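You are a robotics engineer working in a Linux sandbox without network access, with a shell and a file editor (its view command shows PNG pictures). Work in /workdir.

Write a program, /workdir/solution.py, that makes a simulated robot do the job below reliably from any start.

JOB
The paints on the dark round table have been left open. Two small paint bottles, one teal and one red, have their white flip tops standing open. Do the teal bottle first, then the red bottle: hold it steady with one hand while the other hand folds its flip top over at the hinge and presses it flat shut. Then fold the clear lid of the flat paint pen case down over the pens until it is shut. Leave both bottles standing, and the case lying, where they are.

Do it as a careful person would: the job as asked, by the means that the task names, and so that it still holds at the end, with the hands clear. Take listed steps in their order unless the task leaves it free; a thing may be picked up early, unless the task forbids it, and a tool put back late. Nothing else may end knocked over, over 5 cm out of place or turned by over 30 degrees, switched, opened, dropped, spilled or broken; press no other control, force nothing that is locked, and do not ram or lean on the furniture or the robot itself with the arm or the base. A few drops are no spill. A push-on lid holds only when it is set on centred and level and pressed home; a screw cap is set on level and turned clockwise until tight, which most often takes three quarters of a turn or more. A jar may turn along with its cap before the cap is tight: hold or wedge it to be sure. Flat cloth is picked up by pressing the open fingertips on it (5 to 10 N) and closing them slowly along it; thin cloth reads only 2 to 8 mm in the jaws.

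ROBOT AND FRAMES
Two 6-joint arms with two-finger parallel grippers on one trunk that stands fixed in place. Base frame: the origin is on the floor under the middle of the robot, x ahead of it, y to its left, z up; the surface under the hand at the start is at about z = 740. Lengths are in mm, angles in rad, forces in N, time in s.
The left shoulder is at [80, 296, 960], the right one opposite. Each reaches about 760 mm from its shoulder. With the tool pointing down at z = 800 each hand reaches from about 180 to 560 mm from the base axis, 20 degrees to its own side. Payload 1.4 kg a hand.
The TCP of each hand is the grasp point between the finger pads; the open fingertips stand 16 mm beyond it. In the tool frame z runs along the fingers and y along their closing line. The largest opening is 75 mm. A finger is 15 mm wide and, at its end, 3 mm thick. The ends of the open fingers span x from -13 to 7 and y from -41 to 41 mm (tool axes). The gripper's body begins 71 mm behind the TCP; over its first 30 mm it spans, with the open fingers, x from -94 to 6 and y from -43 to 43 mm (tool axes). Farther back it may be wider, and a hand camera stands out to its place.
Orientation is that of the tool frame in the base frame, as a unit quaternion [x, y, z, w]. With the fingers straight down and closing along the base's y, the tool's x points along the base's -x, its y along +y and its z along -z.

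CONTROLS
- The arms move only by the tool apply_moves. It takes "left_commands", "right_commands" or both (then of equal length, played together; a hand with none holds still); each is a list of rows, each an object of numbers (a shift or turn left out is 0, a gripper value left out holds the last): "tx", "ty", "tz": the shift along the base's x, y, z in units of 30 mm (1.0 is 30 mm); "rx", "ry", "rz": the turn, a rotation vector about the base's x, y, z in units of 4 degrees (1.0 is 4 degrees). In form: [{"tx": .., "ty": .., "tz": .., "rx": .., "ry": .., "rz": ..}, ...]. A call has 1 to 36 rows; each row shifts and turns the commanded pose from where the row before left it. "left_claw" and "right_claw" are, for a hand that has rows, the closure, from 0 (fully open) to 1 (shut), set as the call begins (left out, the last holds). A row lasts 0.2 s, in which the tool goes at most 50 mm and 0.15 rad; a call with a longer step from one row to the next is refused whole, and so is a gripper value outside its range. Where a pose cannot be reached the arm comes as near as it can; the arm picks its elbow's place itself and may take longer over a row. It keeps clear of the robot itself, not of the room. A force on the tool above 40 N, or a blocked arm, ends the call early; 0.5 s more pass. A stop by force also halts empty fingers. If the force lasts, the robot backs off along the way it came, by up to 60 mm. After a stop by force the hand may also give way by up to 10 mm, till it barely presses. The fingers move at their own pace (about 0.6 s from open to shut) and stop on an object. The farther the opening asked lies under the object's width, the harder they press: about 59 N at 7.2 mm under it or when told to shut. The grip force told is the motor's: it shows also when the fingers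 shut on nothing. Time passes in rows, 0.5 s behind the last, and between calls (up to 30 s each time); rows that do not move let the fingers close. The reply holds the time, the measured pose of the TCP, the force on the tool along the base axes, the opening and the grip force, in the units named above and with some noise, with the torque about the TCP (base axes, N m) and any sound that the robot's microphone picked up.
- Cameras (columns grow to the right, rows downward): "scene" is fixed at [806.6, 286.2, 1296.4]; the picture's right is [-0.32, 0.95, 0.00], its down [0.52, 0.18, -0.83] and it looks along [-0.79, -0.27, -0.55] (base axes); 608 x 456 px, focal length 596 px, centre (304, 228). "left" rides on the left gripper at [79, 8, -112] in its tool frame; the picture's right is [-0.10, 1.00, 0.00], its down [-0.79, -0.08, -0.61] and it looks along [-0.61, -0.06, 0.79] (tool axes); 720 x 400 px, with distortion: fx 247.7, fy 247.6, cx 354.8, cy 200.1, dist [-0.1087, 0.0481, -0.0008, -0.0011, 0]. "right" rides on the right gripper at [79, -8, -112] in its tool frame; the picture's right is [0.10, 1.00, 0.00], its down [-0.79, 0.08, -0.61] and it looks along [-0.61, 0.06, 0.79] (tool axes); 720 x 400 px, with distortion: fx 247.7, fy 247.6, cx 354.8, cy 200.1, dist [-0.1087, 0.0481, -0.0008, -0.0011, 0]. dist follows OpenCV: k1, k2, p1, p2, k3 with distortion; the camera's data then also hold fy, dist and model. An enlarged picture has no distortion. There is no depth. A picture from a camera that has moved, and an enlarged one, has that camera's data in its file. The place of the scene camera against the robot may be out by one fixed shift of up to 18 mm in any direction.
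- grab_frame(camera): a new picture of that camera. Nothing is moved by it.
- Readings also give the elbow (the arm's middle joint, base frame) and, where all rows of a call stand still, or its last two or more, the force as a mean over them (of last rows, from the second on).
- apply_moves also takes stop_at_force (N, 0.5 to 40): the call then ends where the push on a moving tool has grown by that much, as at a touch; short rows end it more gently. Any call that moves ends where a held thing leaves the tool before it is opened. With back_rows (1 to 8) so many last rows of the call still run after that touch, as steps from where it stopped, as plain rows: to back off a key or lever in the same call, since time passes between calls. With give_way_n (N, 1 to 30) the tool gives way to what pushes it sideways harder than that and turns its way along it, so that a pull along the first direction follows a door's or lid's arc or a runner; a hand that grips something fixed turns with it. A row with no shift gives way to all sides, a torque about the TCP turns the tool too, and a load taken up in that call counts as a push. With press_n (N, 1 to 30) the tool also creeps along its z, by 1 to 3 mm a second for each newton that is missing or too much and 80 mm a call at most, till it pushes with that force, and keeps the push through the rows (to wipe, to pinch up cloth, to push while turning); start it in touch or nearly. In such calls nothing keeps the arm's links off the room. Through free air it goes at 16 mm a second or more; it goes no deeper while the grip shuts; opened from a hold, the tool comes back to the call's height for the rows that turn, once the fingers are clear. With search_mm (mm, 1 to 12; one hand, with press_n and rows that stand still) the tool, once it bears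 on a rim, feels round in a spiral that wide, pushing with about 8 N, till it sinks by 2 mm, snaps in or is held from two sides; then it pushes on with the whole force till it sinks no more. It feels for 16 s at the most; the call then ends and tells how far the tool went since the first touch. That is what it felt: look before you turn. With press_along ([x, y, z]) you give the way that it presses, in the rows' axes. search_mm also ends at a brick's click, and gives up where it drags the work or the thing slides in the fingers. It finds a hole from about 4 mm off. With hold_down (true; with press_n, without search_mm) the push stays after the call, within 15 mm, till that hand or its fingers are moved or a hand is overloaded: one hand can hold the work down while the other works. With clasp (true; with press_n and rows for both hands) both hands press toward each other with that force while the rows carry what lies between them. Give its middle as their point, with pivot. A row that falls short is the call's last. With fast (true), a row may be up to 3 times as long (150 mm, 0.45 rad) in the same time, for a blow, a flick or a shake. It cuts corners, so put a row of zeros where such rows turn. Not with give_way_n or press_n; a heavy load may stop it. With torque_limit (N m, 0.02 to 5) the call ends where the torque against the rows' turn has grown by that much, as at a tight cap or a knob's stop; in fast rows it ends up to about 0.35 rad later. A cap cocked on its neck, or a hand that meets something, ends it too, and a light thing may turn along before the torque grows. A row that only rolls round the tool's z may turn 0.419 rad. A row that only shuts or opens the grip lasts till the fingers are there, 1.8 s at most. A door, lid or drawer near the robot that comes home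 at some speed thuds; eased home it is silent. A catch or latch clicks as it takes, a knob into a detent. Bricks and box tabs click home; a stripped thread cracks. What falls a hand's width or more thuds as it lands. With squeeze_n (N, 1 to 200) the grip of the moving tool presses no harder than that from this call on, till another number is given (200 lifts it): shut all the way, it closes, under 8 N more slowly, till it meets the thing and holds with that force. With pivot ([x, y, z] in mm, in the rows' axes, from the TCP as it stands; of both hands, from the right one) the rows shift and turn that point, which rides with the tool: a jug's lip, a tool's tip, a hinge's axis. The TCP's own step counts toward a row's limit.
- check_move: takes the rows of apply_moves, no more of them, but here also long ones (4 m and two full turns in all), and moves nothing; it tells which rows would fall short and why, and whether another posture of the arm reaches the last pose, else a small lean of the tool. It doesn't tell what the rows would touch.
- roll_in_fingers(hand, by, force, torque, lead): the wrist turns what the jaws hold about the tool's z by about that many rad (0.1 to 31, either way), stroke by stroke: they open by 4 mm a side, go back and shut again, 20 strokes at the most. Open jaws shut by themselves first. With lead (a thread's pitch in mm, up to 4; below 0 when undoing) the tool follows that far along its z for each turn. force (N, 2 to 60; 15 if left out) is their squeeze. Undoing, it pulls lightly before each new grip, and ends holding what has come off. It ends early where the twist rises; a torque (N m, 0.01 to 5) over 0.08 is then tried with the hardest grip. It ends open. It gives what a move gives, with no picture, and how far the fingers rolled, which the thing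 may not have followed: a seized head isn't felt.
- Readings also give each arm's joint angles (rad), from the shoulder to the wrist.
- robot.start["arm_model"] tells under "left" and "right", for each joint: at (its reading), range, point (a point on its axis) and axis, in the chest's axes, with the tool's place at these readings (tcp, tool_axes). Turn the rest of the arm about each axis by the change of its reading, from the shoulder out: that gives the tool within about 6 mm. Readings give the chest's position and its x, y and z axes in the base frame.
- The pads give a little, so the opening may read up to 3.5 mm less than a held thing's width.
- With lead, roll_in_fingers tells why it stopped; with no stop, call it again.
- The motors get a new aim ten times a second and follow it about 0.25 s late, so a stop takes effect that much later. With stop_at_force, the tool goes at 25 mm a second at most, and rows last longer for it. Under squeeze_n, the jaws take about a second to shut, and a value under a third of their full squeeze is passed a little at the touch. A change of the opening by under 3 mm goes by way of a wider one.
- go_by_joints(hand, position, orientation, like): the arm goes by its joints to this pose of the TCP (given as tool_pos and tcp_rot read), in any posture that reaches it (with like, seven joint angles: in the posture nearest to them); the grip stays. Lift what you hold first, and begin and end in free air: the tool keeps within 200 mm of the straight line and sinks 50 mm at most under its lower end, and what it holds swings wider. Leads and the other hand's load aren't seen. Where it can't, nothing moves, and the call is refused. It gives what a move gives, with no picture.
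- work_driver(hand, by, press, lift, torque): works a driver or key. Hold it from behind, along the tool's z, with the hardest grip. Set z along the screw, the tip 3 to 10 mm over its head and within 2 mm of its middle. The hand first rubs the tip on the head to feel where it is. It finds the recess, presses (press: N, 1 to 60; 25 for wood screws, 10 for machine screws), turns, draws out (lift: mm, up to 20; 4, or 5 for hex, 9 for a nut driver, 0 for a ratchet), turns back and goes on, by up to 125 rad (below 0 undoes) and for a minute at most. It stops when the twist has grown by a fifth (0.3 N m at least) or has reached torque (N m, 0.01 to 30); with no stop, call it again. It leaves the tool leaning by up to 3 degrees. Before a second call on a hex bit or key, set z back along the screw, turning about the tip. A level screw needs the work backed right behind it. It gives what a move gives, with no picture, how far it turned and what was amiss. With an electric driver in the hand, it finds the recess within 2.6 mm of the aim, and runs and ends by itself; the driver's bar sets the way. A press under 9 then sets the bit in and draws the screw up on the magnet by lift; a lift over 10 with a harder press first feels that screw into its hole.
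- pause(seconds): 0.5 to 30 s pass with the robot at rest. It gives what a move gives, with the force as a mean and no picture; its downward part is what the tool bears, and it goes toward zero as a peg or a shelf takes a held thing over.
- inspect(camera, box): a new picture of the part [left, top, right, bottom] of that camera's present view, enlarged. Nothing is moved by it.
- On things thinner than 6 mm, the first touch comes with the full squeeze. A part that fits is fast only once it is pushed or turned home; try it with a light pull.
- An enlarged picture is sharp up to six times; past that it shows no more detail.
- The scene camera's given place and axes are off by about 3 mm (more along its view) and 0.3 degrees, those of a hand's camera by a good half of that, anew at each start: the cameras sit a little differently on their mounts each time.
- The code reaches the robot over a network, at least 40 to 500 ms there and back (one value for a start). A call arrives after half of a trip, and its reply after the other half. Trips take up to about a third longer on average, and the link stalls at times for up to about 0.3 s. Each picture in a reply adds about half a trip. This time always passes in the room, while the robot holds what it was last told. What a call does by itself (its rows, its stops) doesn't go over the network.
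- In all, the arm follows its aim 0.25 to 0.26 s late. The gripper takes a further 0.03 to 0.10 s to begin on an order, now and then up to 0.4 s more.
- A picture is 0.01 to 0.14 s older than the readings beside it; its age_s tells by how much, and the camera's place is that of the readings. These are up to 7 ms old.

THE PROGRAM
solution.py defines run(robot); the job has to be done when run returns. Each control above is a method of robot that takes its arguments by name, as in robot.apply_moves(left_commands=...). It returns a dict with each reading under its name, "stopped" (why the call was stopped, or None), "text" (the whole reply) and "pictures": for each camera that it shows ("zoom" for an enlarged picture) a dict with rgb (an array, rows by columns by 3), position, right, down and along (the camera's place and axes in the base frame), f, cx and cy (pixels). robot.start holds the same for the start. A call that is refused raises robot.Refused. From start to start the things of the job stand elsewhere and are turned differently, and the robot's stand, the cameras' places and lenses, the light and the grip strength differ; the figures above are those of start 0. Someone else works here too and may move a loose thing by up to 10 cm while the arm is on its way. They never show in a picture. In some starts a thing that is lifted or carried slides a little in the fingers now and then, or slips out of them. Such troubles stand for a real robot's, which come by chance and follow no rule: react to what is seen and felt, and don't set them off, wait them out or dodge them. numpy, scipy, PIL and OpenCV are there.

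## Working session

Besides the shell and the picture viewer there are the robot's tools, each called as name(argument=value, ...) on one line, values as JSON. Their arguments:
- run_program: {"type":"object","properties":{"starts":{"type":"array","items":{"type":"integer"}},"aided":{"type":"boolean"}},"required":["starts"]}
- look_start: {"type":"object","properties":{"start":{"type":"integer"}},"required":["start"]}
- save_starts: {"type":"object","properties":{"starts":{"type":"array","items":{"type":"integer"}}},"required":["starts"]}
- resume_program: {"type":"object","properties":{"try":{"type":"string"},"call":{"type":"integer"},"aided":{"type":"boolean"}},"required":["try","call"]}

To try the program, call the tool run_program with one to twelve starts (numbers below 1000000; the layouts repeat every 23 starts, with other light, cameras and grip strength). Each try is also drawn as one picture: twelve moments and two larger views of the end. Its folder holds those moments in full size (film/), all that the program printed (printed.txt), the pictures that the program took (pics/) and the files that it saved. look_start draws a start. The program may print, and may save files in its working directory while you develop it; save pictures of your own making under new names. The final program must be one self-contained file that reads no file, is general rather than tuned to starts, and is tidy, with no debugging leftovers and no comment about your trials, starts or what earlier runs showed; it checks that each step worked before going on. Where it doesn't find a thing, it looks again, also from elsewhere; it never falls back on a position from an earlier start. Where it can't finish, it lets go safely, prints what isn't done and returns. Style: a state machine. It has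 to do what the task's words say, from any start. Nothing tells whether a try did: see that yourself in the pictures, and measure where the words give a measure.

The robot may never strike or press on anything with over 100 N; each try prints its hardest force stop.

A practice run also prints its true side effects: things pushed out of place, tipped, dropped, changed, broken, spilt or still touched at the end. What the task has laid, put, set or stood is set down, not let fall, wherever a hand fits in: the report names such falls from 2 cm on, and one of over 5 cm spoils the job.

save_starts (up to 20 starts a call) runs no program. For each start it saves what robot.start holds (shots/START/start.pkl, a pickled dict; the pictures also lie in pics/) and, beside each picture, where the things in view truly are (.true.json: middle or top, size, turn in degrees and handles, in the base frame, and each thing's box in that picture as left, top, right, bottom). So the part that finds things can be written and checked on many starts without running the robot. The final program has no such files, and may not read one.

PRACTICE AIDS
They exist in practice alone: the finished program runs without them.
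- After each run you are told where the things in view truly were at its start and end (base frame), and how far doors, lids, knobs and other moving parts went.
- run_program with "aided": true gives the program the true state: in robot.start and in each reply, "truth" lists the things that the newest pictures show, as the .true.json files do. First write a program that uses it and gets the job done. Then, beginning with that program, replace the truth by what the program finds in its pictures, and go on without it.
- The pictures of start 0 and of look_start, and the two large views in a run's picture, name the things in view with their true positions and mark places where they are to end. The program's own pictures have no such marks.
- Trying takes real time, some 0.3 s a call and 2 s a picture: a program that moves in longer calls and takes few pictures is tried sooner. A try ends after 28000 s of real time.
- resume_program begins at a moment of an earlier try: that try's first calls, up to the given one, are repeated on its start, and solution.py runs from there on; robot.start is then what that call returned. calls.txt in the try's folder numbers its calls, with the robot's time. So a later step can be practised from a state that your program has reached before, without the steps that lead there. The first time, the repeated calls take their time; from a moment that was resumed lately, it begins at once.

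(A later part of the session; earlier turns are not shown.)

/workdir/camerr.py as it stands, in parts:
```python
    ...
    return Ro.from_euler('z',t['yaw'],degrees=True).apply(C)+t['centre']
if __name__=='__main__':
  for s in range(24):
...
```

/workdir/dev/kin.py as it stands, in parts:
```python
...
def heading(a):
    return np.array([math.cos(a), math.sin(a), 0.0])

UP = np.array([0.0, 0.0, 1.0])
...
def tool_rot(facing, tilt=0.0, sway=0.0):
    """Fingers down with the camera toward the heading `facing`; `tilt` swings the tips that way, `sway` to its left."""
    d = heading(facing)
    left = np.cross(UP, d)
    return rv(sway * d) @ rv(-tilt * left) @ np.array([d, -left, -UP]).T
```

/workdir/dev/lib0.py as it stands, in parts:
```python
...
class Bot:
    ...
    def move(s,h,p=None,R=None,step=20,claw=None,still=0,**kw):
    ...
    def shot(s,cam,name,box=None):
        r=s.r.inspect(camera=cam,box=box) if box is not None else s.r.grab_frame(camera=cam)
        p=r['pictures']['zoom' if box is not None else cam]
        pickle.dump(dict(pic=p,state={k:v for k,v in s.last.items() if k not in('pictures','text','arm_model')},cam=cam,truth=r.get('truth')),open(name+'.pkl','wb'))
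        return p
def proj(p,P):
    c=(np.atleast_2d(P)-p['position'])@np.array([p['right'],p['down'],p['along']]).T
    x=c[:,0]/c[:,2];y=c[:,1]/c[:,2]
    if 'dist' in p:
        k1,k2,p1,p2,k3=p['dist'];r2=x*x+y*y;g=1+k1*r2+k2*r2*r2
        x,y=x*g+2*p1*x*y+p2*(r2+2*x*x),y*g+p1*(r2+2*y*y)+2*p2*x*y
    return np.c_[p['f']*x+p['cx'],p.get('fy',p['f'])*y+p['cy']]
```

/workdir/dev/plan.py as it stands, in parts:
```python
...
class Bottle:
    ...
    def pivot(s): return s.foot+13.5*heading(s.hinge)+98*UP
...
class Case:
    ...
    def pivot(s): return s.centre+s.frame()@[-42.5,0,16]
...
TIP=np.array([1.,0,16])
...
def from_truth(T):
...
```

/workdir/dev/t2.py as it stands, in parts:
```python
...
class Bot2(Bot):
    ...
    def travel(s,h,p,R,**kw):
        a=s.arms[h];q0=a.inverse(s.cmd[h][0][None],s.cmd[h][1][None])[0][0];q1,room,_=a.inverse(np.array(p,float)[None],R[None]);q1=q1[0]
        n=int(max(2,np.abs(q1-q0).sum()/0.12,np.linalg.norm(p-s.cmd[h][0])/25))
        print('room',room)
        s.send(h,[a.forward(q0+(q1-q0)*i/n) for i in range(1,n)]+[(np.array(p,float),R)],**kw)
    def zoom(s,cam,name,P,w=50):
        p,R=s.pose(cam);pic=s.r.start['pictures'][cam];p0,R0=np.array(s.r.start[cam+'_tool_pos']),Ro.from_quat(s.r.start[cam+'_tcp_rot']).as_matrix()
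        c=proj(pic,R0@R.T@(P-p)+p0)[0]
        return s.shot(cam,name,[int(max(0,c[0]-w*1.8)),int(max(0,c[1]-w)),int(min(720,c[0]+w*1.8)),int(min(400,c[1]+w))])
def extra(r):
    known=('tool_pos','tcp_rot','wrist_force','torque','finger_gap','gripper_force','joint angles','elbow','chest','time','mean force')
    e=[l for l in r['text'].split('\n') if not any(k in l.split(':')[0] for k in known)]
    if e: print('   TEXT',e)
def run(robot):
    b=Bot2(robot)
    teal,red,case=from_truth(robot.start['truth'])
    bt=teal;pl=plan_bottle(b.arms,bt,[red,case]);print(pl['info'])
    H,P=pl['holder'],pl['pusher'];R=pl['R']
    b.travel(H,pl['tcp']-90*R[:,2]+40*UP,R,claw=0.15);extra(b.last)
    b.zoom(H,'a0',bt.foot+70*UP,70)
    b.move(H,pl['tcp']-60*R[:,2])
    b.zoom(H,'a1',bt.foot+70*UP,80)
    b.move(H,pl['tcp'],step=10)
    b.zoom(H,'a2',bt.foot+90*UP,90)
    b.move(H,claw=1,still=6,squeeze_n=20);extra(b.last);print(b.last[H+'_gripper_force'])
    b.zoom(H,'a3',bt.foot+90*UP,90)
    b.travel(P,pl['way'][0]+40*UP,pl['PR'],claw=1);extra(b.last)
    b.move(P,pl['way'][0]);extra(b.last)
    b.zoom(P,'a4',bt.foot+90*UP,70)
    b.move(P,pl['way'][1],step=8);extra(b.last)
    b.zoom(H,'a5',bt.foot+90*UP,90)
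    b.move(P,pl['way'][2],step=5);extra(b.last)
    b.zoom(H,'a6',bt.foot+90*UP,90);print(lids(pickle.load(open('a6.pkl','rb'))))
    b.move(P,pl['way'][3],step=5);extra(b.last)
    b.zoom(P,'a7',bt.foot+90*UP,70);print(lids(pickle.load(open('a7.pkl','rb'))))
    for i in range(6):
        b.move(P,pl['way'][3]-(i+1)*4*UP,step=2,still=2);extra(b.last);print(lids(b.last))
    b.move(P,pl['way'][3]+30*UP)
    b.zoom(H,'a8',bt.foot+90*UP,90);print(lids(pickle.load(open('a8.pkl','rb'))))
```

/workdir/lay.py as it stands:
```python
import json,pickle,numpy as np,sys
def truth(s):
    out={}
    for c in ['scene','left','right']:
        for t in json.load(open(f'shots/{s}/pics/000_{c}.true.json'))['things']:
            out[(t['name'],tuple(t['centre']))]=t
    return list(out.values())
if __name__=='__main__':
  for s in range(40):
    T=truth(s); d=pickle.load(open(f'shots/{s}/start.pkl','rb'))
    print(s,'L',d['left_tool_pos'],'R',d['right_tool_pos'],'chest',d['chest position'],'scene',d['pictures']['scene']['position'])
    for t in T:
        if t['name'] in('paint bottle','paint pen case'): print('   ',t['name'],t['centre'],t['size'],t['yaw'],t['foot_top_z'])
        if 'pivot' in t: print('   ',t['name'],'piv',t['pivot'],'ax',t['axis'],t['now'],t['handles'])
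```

run_program(starts=[22], aided=true)

```text
start 22: the program ran to its end; ended at 52 s after 25 calls; force stops 0; side effects: paint is still touched; picture: runs/006_start22/film.png
truly, at the start (base frame, mm): paint bottle middle [430.0, 50.0, 788.0], turned 180.0 degrees; paint bottle flip top middle [430.0, 30.0, 850.0], turned to 110.0 degrees (shut 0.0, open 150.0); paint bottle middle [358.0, -180.0, 788.0], turned 72.0 degrees; paint bottle flip top middle [339.0, -174.0, 850.0], turned to 110.0 degrees (shut 0.0, open 150.0); paint pen case lid middle [314.0, -54.0, 793.0], turned to 120.0 degrees (shut 0.0, open 170.0); paint pen middle [309.0, -20.0, 749.0], turned -172.0 degrees; paint pen middle [307.0, -8.0, 749.0], turned -172.0 degrees; paint pen middle [306.0, 4.0, 749.0], turned -172.0 degrees; paint pen middle [304.0, 16.0, 749.0], turned -172.0 degrees; stencil pad middle [281.0, 352.0, 742.0], turned -167.0 degrees; paint pen case middle [305.0, 10.0, 747.0], turned -172.0 degrees; lettering booklet middle [297.0, 311.0, 752.0], turned -109.0 degrees; paint pen middle [302.0, 27.0, 749.0], turned -172.0 degrees; paint pen middle [300.0, 39.0, 749.0], turned -172.0 degrees; paint palette middle [505.0, -179.0, 746.0], turned 180.0 degrees; alphabet pad middle [337.0, 261.0, 747.0], turned -127.0 degrees
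truly, at the end (base frame, mm): paint bottle middle [428.0, 51.0, 789.0], turned 177.0 degrees; paint bottle flip top middle [428.0, 54.0, 840.0], turned to -0.0 degrees (shut 0.0, open 150.0); paint bottle middle [358.0, -180.0, 788.0], turned 72.0 degrees; paint bottle flip top middle [339.0, -174.0, 850.0], turned to 110.0 degrees (shut 0.0, open 150.0); paint pen case lid middle [314.0, -54.0, 793.0], turned to 120.0 degrees (shut 0.0, open 170.0); wiggle eye bag middle [551.0, 44.0, 763.0], turned -169.0 degrees; paint pen middle [300.0, 39.0, 749.0], turned -172.0 degrees; paint pen middle [302.0, 27.0, 749.0], turned -172.0 degrees; paint pen middle [304.0, 16.0, 749.0], turned -172.0 degrees; paint pen middle [306.0, 4.0, 749.0], turned -172.0 degrees; paint pen case middle [305.0, 10.0, 747.0], turned -172.0 degrees; paint pen middle [307.0, -8.0, 749.0], turned -172.0 degrees; paint pen middle [309.0, -20.0, 749.0], turned -172.0 degrees; alphabet pad middle [337.0, 261.0, 747.0], turned -127.0 degrees; pony bead middle [647.0, 134.0, 744.0], turned 180.0 degrees; paint palette middle [505.0, -179.0, 746.0], turned 180.0 degrees
truly, parts that move: paint bottle flip top turns from 0 (shut) to 150 (open) degrees: 110 at the start, 110 to 110 on the way, 110 at the end; paint bottle flip top turns from 0 (shut) to 150 (open) degrees: 110 at the start, 110 to 110 on the way, 110 at the end; paint pen case lid turns from 0 (shut) to 170 (open) degrees: 120 at the start, 120 to 120 on the way, 120 at the end; paint bottle flip top turns from 0 (shut) to 150 (open) degrees: -0 at the start, -0 to -0 on the way, -0 at the end; paint bottle flip top turns from 0 (shut) to 150 (open) degrees: 110 at the start, 110 to 110 on the way, 110 at the end; paint bottle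 flip top turns from 0 (shut) to 150 (open) degrees: 110 at the start, -0 to 110 on the way, -0 at the end; paint bottle flip top turns from 0 (shut) to 150 (open) degrees: -0 at the start, -0 to -0 on the way, -0 at the end; paint bottle flip top turns from 0 (shut) to 150 (open) degrees: -0 at the start, -0 to -0 on the way, -0 at the end
the tool's z of: [0.175, -4.014]"]
right t 34.9 cmd [431.9  32.8 868.1] err [ 1.5 -2.4  3.3] [ 0.  -0.6  0.1] F [-5.8, -2.9, -0.1] gap 0.0 []
   TEXT ["right joints allow a turn about the tool's z of: [0.175, -4.014]"]
[([426.0, 37.0, 838.0], 69.3), ([345.0, -176.0, 838.0], 110.0), ([311.0, -32.0, 756.0], 120.0)]
right t 38.0 cmd [431.9  44.8 857.1] err [ 0.6 -1.7  6.7] [ 0.4 -0.6 -0.1] F [-4.7, -3.4, 2.2] gap 0.0 [('heard', 'click')]
   TEXT ["right joints allow a turn about the tool's z of: [0.175, -4.014]", 'heard: click']
[([426.0, 37.0, 838.0], -0.0), ([345.0, -176.0, 838.0], 110.0), ([311.0, -32.0, 756.0], 120.0)]
right t 40.5 cmd [431.9  44.8 853.1] err [ 0.9 -1.2 10.4] [ 0.5 -0.6 -0. ] F [-5.0, -3.7, 2.9] gap 0.0 []
   TEXT ["right joints allow a turn about the tool's z of: [0.175, -4.014]"]
[([426.0, 37.0, 838.0], -0.0), ([345.0, -176.0, 838.0], 110.0), ([311.0, -32.0, 756.0], 120.0)]
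right t 42.2 cmd [431.9  44.8 849.1] err [ 1.2 -1.  14.2] [ 0.5 -0.6 -0. ] F [-5.4, -3.1, 2.7] gap 0.0 []
   TEXT ["right joints allow a turn about the tool's z of: [0.175, -4.014]"]
[([427.0, 38.0, 838.0], -0.0), ([345.0, -176.0, 838.0], 110.0), ([311.0, -32.0, 756.0], 120.0)]
right t 44.0 cmd [431.9  44.8 845.1] err [ 1.9  0.6 18. ] [ 1.  -0.7  0. ] F [-0.9, -1.2, 5.3] gap 0.0 []
   TEXT ["right joints allow a turn about the tool's z of: [0.175, -4.014]"]
[([427.0, 38.0, 839.0], -0.0), ([345.0, -176.0, 838.0], 110.0), ([311.0, -32.0, 756.0], 120.0)]
right t 45.8 cmd [431.9  44.8 841.1] err [ 2.4  1.7 22. ] [ 1.3 -0.9  0.1] F [-1.7, -1.9, 6.3] gap 0.0 []
   TEXT ["right joints allow a turn about the tool's z of: [0.175, -4.014]"]
[([427.0, 39.0, 839.0], -0.0), ([345.0, -176.0, 838.0], 110.0), ([311.0, -32.0, 756.0], 120.0)]
right t 47.6 cmd [431.9  44.8 837.1] err [ 2.8  3.  25.8] [ 1.9 -1.   0. ] F [0.7, -2.3, 7.2] gap 0.0 []
   TEXT ["right joints allow a turn about the tool's z of: [0.175, -4.014]"]
[([428.0, 39.0, 839.0], -0.0), ([345.0, -176.0, 838.0], 110.0), ([311.0, -32.0, 756.0], 120.0)]
right t 49.4 cmd [431.9  44.8 833.1] err [ 3.6  3.8 29.5] [ 2.4 -1.   0.1] F [-2.0, -2.9, 8.2] gap 0.0 []
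   TEXT ["right joints allow a turn about the tool's z of: [0.175, -4.014]"]
[([428.0, 40.0, 839.0], -0.0), ([345.0, -176.0, 838.0], 110.0), ([311.0, -32.0, 756.0], 120.0)]
right t 51.4 cmd [431.9  44.8 887.1] err [-3.2 -0.1 -8.4] [0.1 1.4 0.2] F [1.4, -1.2, -2.2] gap 0.0 []
[([427.0, 40.0, 839.0], -0.0), ([345.0, -176.0, 838.0], 110.0), ([311.0, -32.0, 756.0], 120.0)]
```

```bash
cd /workdir; head -22 runs/006_start22/printed.txt | grep -v "TEXT" | cut -c1-200; cat > dev/sheet.py <<'E'
import sys,pickle,cv2,numpy as np
def sheet(files,out='o.png',cols=3,w=600):
    ims=[]
    for f in files:
        im=pickle.load(open(f,'rb'))['pic']['rgb'][:,:,::-1] if f.endswith('pkl') else cv2.imread(f)
        k=min(w/im.shape[1],w*400/720/im.shape[0]);im=cv2.resize(im,None,fx=k,fy=k,interpolation=cv2.INTER_AREA)
        c=np.zeros((int(w*400/720)+2,w+2,3),np.uint8);c[:im.shape[0],:im.shape[1]]=im
        cv2.putText(c,'/'.join(f.split('/')[-3:])[-34:],(3,14),0,0.45,(0,255,255),1);ims.append(c)
    while len(ims)%cols: ims.append(ims[0]*0)
    cv2.imwrite(out,np.vstack([np.hstack(ims[i:i+cols]) for i in range(0,len(ims),cols)]))
if __name__=='__main__': sheet(sys.argv[3:],cols=int(sys.argv[1]),w=int(sys.argv[2]))
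E
python3 dev/sheet.py 3 600 runs/006_start22/a?.pkl
```

```text
left hold [-114.   46.] clr 20 | push [105.  24.   0.] back 24 clr 28 pair 30 tot 12
room [0.12062854]
left t 11.5 cmd [457.6 111.4 900.5] err [-2.   3.1  0.9] [ 0.2 -0.4 -0.5] F [-8.4, 0.6, -0.5] gap 63.9
left t 13.9 cmd [448.8  91.7 839.7] err [3.6 3.6 4.6] [ 0.2 -1.  -0.3] F [3.3, 2.0, 1.2] gap 63.9 []
left t 16.8 cmd [431.2  52.2 798. ] err [2.6 1.7 5.3] [ 0.1 -0.9 -0.3] F [-3.2, 0.2, 2.2] gap 63.9 []
left t 22.1 cmd [431.2  52.2 798. ] err [0.5 1.2 2.2] [ 0.1 -0.3  0.3] F [2.8, 1.0, 1.0] gap 31.6 []
16.4
room [0.26649312]
right t 28.3 cmd [431.9   4.8 939.1] err [-1.6 -0.2  2. ] [-0.6 -0.4  0.6] F [-10.7, -3.1, -1.6] gap 0.0
right t 29.7 cmd [431.9   4.8 899.1] err [-0.8  0.2  6.6] [-0.1 -1.   0.3] F [1.0, 0.5, 2.1] gap 0.0 []
right t 32.0 cmd [431.9   4.8 868.1] err [0.9 0.7 5.2] [ 0.  -0.9  0.2] F [-4.2, -1.9, 1.7] gap 0.0 []
right t 34.9 cmd [431.9  32.8 868.1] err [ 1.5 -2.4  3.3] [ 0.  -0.6  0.1] F [-5.8, -2.9, -0.1] gap 0.0 []
[([426.0, 37.0, 838.0], 69.3), ([345.0, -176.0, 838.0], 110.0), ([311.0, -32.0, 756.0], 120.0)]
right t 38.0 cmd [431.9  44.8 857.1] err [ 0.6 -1.7  6.7] [ 0.4 -0.6 -0.1] F [-4.7, -3.4, 2.2] gap 0.0 [('heard', 'click')]
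[([426.0, 37.0, 838.0], -0.0), ([345.0, -176.0, 838.0], 110.0), ([311.0, -32.0, 756.0], 120.0)]
```

View /workdir/o.png

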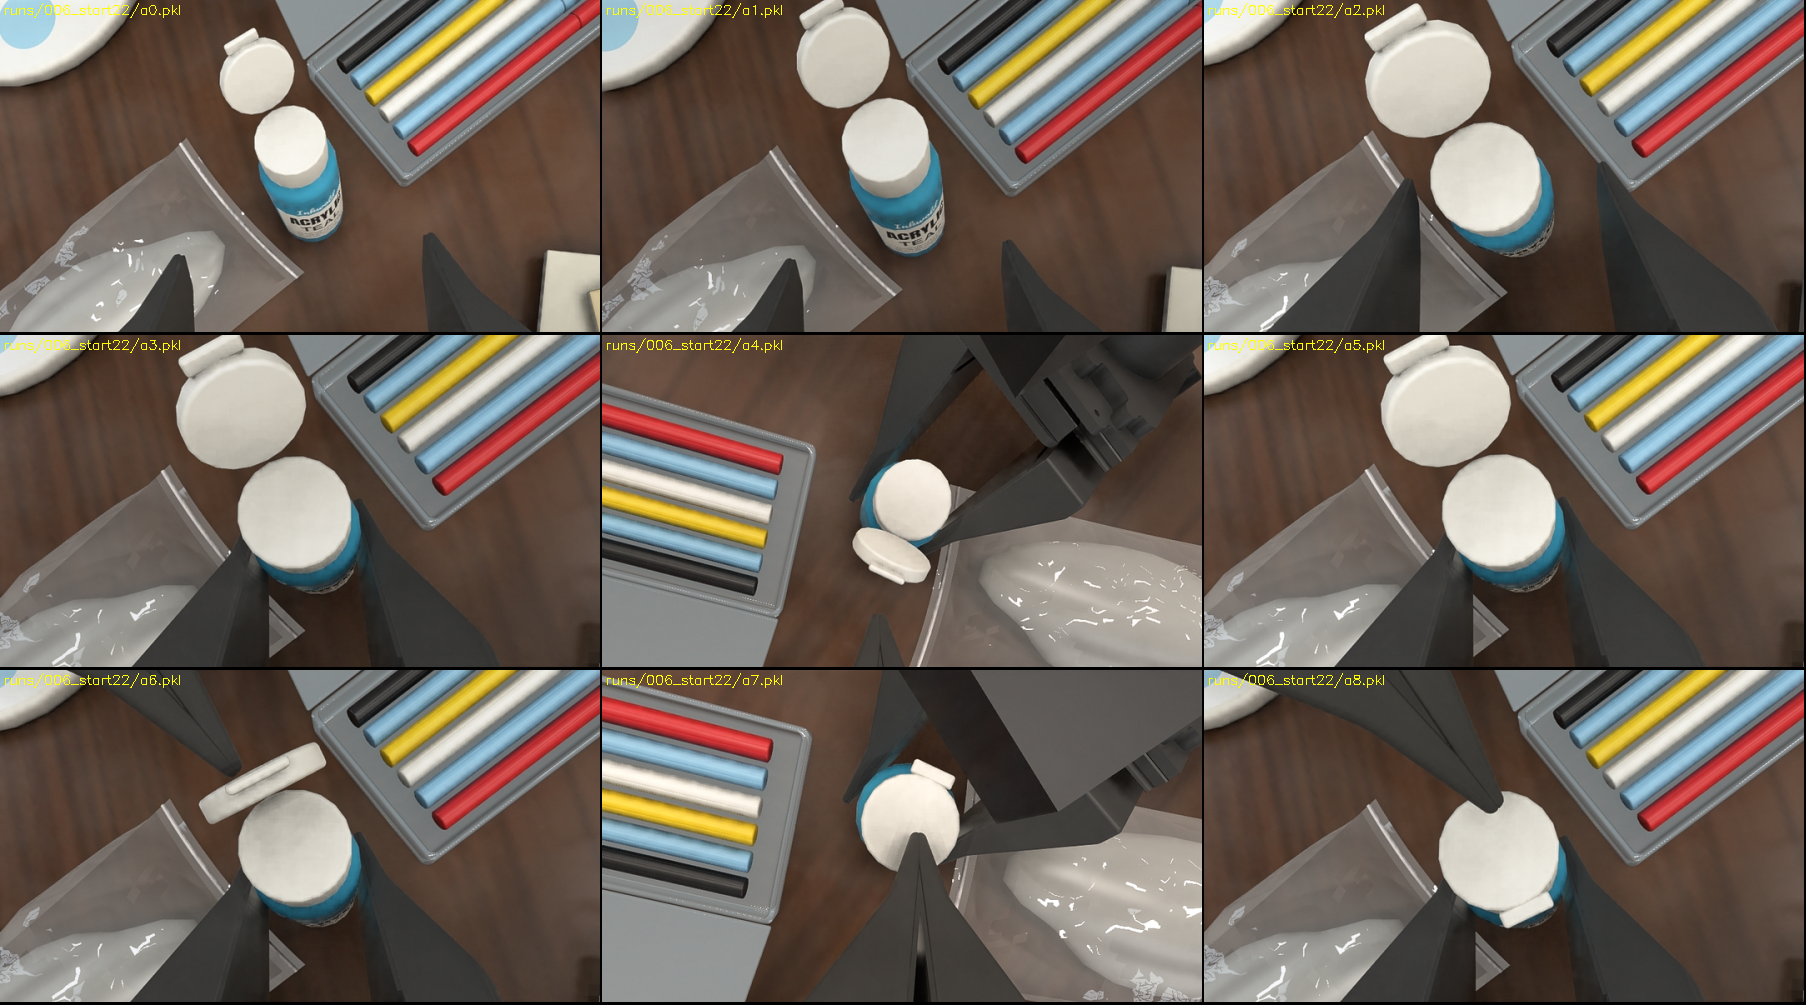

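```bash
cd /workdir
python3 - <<'E'
s=open('/workdir/dev/t2.py').read()
s=s[:s.index('def run(robot)')]
open('/workdir/dev/bot2.py','w').write(s)
E
cat > dev/t3.py <<'E'
def cs(r): return [(t['centre'],t['yaw']) for t in r['truth'] if t['name']=='paint pen case']+[t['now'] for t in r['truth'] if t['name']=='paint pen case lid']
def run(robot):
    b=Bot2(robot)
    teal,red,case=from_truth(robot.start['truth'])
    P='right';u=heading(case.facing);R=tool_rot(case.facing+math.pi/2)
    def tip(r,a): return case.pivot()+r*(u*math.cos(math.radians(a))+UP*math.sin(math.radians(a)))-R@TIP
    b.travel(P,tip(40,0)+130*UP,R,claw=0)
    b.zoom(P,'c0',case.centre+20*UP,110)
    b.travel(P,tip(85,130)+70*UP,R,claw=1)
    b.zoom(P,'c1',case.centre+20*UP,130)
    b.move(P,tip(85,130),step=10)
    for a in(115,100,85,70,55,40,25,10,0):
        b.move(P,tip(72,a),step=6);extra(b.last) if 'heard' in b.last else 0
        print(a,cs(b.last))
        if a in(85,40,0): b.zoom(P,f'c2_{a}',case.centre+20*UP,170)
    for i in range(5):
        b.move(P,tip(72,0)-(i+1)*6*UP,step=3,still=1);print(cs(b.last))
    b.move(P,tip(40,0)+130*UP,claw=0)
    b.zoom(P,'c3',case.centre+20*UP,110)
E
cat dev/lib0.py dev/kin.py dev/plan.py dev/bot2.py dev/t3.py > solution.py
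```

```text
(no output)
```

run_program(starts=[22], aided=true)

```text
start 22: the program ran to its end; ended at 39 s after 24 calls; force stops 0; side effects: none; picture: runs/007_start22/film.png
truly, at the start (base frame, mm): paint bottle middle [430.0, 50.0, 788.0], turned 180.0 degrees; paint bottle flip top middle [430.0, 30.0, 850.0], turned to 110.0 degrees (shut 0.0, open 150.0); paint bottle middle [358.0, -180.0, 788.0], turned 72.0 degrees; paint bottle flip top middle [339.0, -174.0, 850.0], turned to 110.0 degrees (shut 0.0, open 150.0); paint pen case lid middle [314.0, -54.0, 793.0], turned to 120.0 degrees (shut 0.0, open 170.0); paint pen middle [309.0, -20.0, 749.0], turned -172.0 degrees; paint pen middle [307.0, -8.0, 749.0], turned -172.0 degrees; paint pen middle [306.0, 4.0, 749.0], turned -172.0 degrees; paint pen middle [304.0, 16.0, 749.0], turned -172.0 degrees; stencil pad middle [281.0, 352.0, 742.0], turned -167.0 degrees; paint pen case middle [305.0, 10.0, 747.0], turned -172.0 degrees; lettering booklet middle [297.0, 311.0, 752.0], turned -109.0 degrees; paint pen middle [302.0, 27.0, 749.0], turned -172.0 degrees; paint pen middle [300.0, 39.0, 749.0], turned -172.0 degrees; paint palette middle [505.0, -179.0, 746.0], turned 180.0 degrees; alphabet pad middle [337.0, 261.0, 747.0], turned -127.0 degrees
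truly, at the end (base frame, mm): paint bottle middle [430.0, 50.0, 788.0], turned 180.0 degrees; paint bottle flip top middle [430.0, 30.0, 850.0], turned to 110.0 degrees (shut 0.0, open 150.0); paint bottle middle [358.0, -180.0, 788.0], turned 72.0 degrees; paint bottle flip top middle [339.0, -174.0, 850.0], turned to 110.0 degrees (shut 0.0, open 150.0); paint pen case lid middle [298.0, 34.0, 756.0], turned to -0.0 degrees (shut 0.0, open 170.0); paint pen middle [303.0, 1.0, 749.0], turned -171.0 degrees; paint pen middle [302.0, 13.0, 749.0], turned -171.0 degrees; paint pen middle [300.0, 25.0, 749.0], turned -172.0 degrees; paint pen middle [298.0, 37.0, 749.0], turned -171.0 degrees; paint pen middle [296.0, 48.0, 749.0], turned -171.0 degrees; paint pen case middle [298.0, 34.0, 747.0], turned -171.0 degrees; paint pen middle [294.0, 61.0, 749.0], turned -171.0 degrees; stencil pad middle [281.0, 352.0, 742.0], turned -167.0 degrees; wiggle eye bag middle [551.0, 44.0, 763.0], turned -169.0 degrees; lettering booklet middle [297.0, 311.0, 752.0], turned -109.0 degrees; alphabet pad middle [337.0, 261.0, 747.0], turned -127.0 degrees
truly, parts that move: paint bottle flip top turns from 0 (shut) to 150 (open) degrees: 110 at the start, 110 to 110 on the way, 110 at the end; paint bottle flip top turns from 0 (shut) to 150 (open) degrees: 110 at the start, 110 to 110 on the way, 110 at the end; paint pen case lid turns from 0 (shut) to 170 (open) degrees: 120 at the start, -0 to 120 on the way, -0 at the end
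ap 74.8
room [0.41811436]
right t 6.5 cmd [319.5 -86.1 907.1] err [-0.1  1.8 -2.9] [-0.2  0.7 -0.1] F [5.1, 3.6, -0.1] gap 0.0
right t 9.6 cmd [319.5 -86.1 837.1] err [1.7 1.9 5. ] [ 0.6 -0.3 -0.1] F [-0.3, -0.3, 2.1] gap 0.0 []
right t 11.6 cmd [316.1 -62.1 837.3] err [-0.4 -2.1  0.9] [0.2 0.1 0. ] F [-3.7, -3.6, 0.1] gap 0.0 []
115 [([305.0, 10.0, 747.0], -171.0), 110.5]
right t 13.6 cmd [313.6 -44.3 842.9] err [ 0.5 -1.7  1.1] [ 0.1 -0.2  0.1] F [-6.1, -5.0, -0.9] gap 0.0 []
100 [([305.0, 10.0, 747.0], -171.0), 98.6]
right t 15.3 cmd [311.  -25.7 843.7] err [-0.3 -1.9  2.2] [ 0.2 -0.2  0.1] F [-2.6, -3.4, 0.7] gap 0.0 []
85 [([305.0, 10.0, 747.0], -171.0), 87.0]
right t 17.8 cmd [308.5  -7.6 839.7] err [-0.3 -1.1  2. ] [ 0.1 -0.1  0.1] F [-2.6, -4.5, -0.2] gap 0.0 []
70 [([305.0, 10.0, 747.0], -171.0), 73.7]
right t 19.5 cmd [306.2   8.9 831. ] err [ 1.4 -1.8  2.8] [ 0.2 -0.1  0.1] F [0.7, -0.7, -0.7] gap 0.0 []
55 [([305.0, 10.0, 747.0], -171.0), 59.4]
right t 21.3 cmd [304.2  22.7 818.3] err [-1.5 -2.6  3.1] [-0.1  0.3  0.1] F [-3.6, -5.3, 0.2] gap 0.0 []
40 [([305.0, 11.0, 747.0], -171.0), 44.2]
right t 23.7 cmd [302.8  32.7 802.4] err [-0.3 -1.8  2.6] [-0.   0.2  0.1] F [-5.9, -8.0, 0.6] gap 0.0 []
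25 [([305.0, 11.0, 747.0], -171.0), 27.1]
right t 25.5 cmd [302.   38.3 784.5] err [-0.3 -1.9  2.9] [-0.   0.2  0.1] F [-2.1, -4.3, 0.7] gap 0.0 []
10 [([305.0, 11.0, 747.0], -171.0), 10.8]
right t 27.1 cmd [301.9  39.4 772. ] err [ 0.7 -0.6  4. ] [0.2 0.  0.1] F [-1.3, -2.1, 2.6] gap 0.0 [('heard', 'click')]
   TEXT ["right joints allow a turn about the tool's z of: [1.222, -2.967]", 'heard: click']
0 [([305.0, 11.0, 747.0], -171.0), -0.0]
right t 29.3 cmd [301.9  39.4 766. ] err [1.  0.1 8.9] [ 0.4 -0.1  0.1] F [-1.9, -2.8, 3.5] gap 0.0 []
[([305.0, 11.0, 747.0], -171.0), -0.0]
right t 30.9 cmd [301.9  39.4 760. ] err [ 1.   0.2 14.4] [ 0.4 -0.1  0.1] F [-1.5, -3.7, 5.7] gap 0.0 []
[([305.0, 11.0, 747.0], -171.0), -0.0]
right t 32.4 cmd [301.9  39.4 754. ] err [ 1.3  0.3 20.2] [ 0.4 -0.1  0.1] F [-0.7, -1.0, 7.9] gap 0.0 []
[([305.0, 11.0, 747.0], -171.0), -0.0]
right t 34.0 cmd [301.9  39.4 748. ] err [ 1.3  0.4 25.9] [ 0.4 -0.1  0.1] F [-1.2, -1.9, 10.7] gap 0.0 []
[([305.0, 11.0, 747.0], -171.0), -0.0]
right t 35.5 cmd [301.9  39.4 742. ] err [ 0.9  0.4 31.8] [ 0.4 -0.1  0.1] F [-2.4, -3.9, 11.9] gap 0.0 []
[([305.0, 11.0, 747.0], -171.0), -0.0]
right t 38.3 cmd [306.3   7.7 902. ] err [-3.  -0.3 -7.4] [-0.9  0.4  0. ] F [0.7, 0.5, -2.8] gap 75.0 []
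```

```bash
cd /workdir; python3 dev/sheet.py 3 640 runs/007_start22/c*.pkl
```

```text
(no output)
```

View /workdir/o.png

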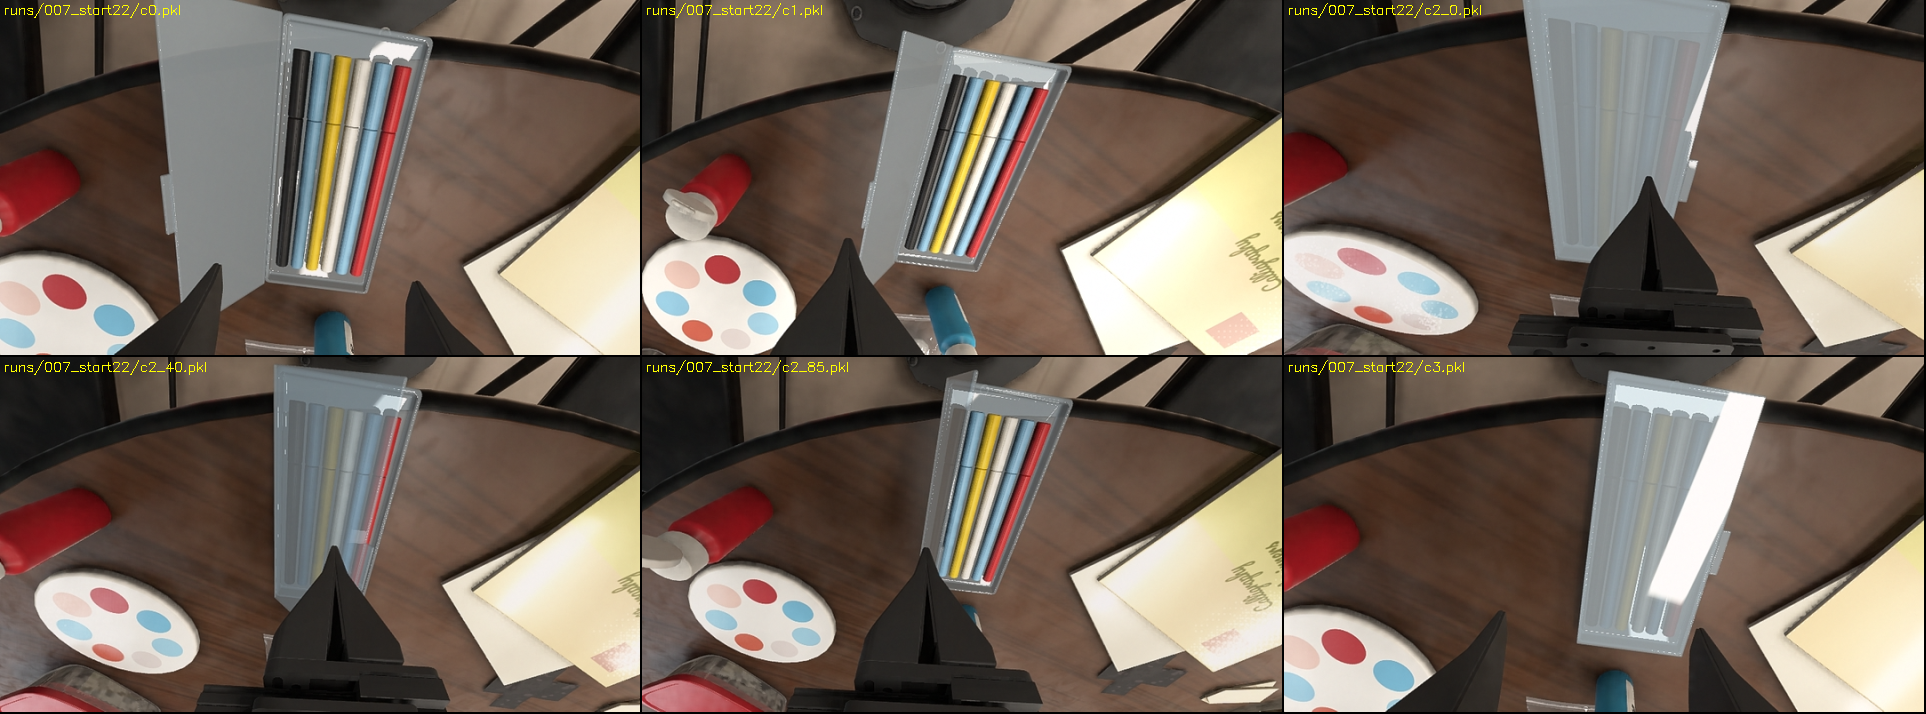

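```bash
cd /workdir
cat > dev/t4.py <<'E'
def run(robot):
    b=Bot2(robot)
    teal,red,case=from_truth(robot.start['truth'])
    sc=robot.start['pictures']['scene']
    for n,t in(('s0',teal),('s1',red)):
        c=proj(sc,t.foot+62*UP)[0];b.shot('scene',n,[int(c[0]-80),int(c[1]-60),int(c[0]+80),min(456,int(c[1]+60))])
    R=tool_rot(math.pi,math.radians(-45))
    b.travel('right',np.array([440,-250,830.]),R)
    R=tool_rot(math.radians(170),math.radians(-40))
    b.travel('right',np.array([330,-170,930.]),R)
    b.zoom('right','s2',red.foot+60*UP,110)
    R=tool_rot(math.radians(135),math.radians(-40))
    b.travel('left',np.array([400,130,890.]),R)
    b.zoom('left','s3',teal.foot+60*UP,110)
E
sed -i "/b.travel('right',np.array(\[440,-250,830.\]),R)/d" dev/t4.py
cat dev/lib0.py dev/kin.py dev/plan.py dev/bot2.py dev/t4.py > solution.py
python3 - <<'E'
import sys;sys.path.insert(0,'/workdir')
import os;os.chdir('/workdir')
from lay import truth
import numpy as np
o=[];h=[];m=[]
for s in range(23):
    T=truth(s)
    B=[t for t in T if t['name']=='paint bottle']
    for t in T:
        if t['name']=='paint bottle flip top' and t['now']>5:
            b=min(B,key=lambda b:np.linalg.norm(np.array(b['centre'])-t['pivot']))
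            a=np.array([t['axis'][1],-t['axis'][0],0])
            if abs(b['yaw'])<179:
              o.append((np.array(t['pivot'])-b['centre'])@a);h.append((np.array(t['handles'][0])-t['pivot'])@a);m.append((np.array(t['centre'])-t['pivot'])@a)
print(np.mean(o),np.mean(h),np.mean(m),len(o))
E
```

```text
13.412692307692307 12.71653846153846 6.710384615384616 26
```

run_program(starts=[22], aided=true)

```text
start 22: the program ran to its end; ended at 14 s after 6 calls; force stops 0; side effects: none; picture: runs/008_start22/film.png
truly, at the start (base frame, mm): paint bottle middle [430.0, 50.0, 788.0], turned 180.0 degrees; paint bottle flip top middle [430.0, 30.0, 850.0], turned to 110.0 degrees (shut 0.0, open 150.0); paint bottle middle [358.0, -180.0, 788.0], turned 72.0 degrees; paint bottle flip top middle [339.0, -174.0, 850.0], turned to 110.0 degrees (shut 0.0, open 150.0); paint pen case lid middle [314.0, -54.0, 793.0], turned to 120.0 degrees (shut 0.0, open 170.0); paint pen middle [309.0, -20.0, 749.0], turned -172.0 degrees; paint pen middle [307.0, -8.0, 749.0], turned -172.0 degrees; paint pen middle [306.0, 4.0, 749.0], turned -172.0 degrees; paint pen middle [304.0, 16.0, 749.0], turned -172.0 degrees; stencil pad middle [281.0, 352.0, 742.0], turned -167.0 degrees; paint pen case middle [305.0, 10.0, 747.0], turned -172.0 degrees; lettering booklet middle [297.0, 311.0, 752.0], turned -109.0 degrees; paint pen middle [302.0, 27.0, 749.0], turned -172.0 degrees; paint pen middle [300.0, 39.0, 749.0], turned -172.0 degrees; paint palette middle [505.0, -179.0, 746.0], turned 180.0 degrees; alphabet pad middle [337.0, 261.0, 747.0], turned -127.0 degrees
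truly, at the end (base frame, mm): paint bottle middle [430.0, 50.0, 788.0], turned 180.0 degrees; paint bottle flip top middle [430.0, 30.0, 850.0], turned to 110.0 degrees (shut 0.0, open 150.0); paint bottle middle [358.0, -180.0, 788.0], turned 72.0 degrees; paint bottle flip top middle [339.0, -174.0, 850.0], turned to 110.0 degrees (shut 0.0, open 150.0); paint pen case lid middle [314.0, -54.0, 793.0], turned to 120.0 degrees (shut 0.0, open 170.0); paint pen middle [300.0, 39.0, 749.0], turned -172.0 degrees; paint pen middle [302.0, 27.0, 749.0], turned -172.0 degrees; alphabet pad middle [337.0, 261.0, 747.0], turned -127.0 degrees; paint pen middle [304.0, 16.0, 749.0], turned -172.0 degrees; paint pen middle [306.0, 4.0, 749.0], turned -172.0 degrees; paint pen case middle [305.0, 10.0, 747.0], turned -172.0 degrees; paint pen middle [307.0, -8.0, 749.0], turned -172.0 degrees; wiggle eye bag middle [551.0, 44.0, 763.0], turned -169.0 degrees; paint pen middle [309.0, -20.0, 749.0], turned -172.0 degrees; lettering booklet middle [297.0, 311.0, 752.0], turned -109.0 degrees; paint palette middle [505.0, -179.0, 746.0], turned 180.0 degrees
truly, parts that move: paint bottle flip top turns from 0 (shut) to 150 (open) degrees: 110 at the start, 110 to 110 on the way, 110 at the end; paint bottle flip top turns from 0 (shut) to 150 (open) degrees: 110 at the start, 110 to 110 on the way, 110 at the end; paint pen case lid turns from 0 (shut) to 170 (open) degrees: 120 at the start, 120 to 120 on the way, 120 at the end
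room [0.75518956]
right t 6.3 cmd [ 330. -170.  930.] err [-0.4  0.5 -1. ] [0.1 0.5 0.1] F [-0.6, -1.8, -0.5] gap 74.8
room [0.84274461]
left t 13.3 cmd [400. 130. 890.] err [0.4 2.5 0. ] [0.4 0.1 0.3] F [6.8, -1.0, 1.6] gap 75.1
```

```bash
cd /workdir; python3 dev/sheet.py 2 720 runs/008_start22/s?.pkl
```

```text
(no output)
```

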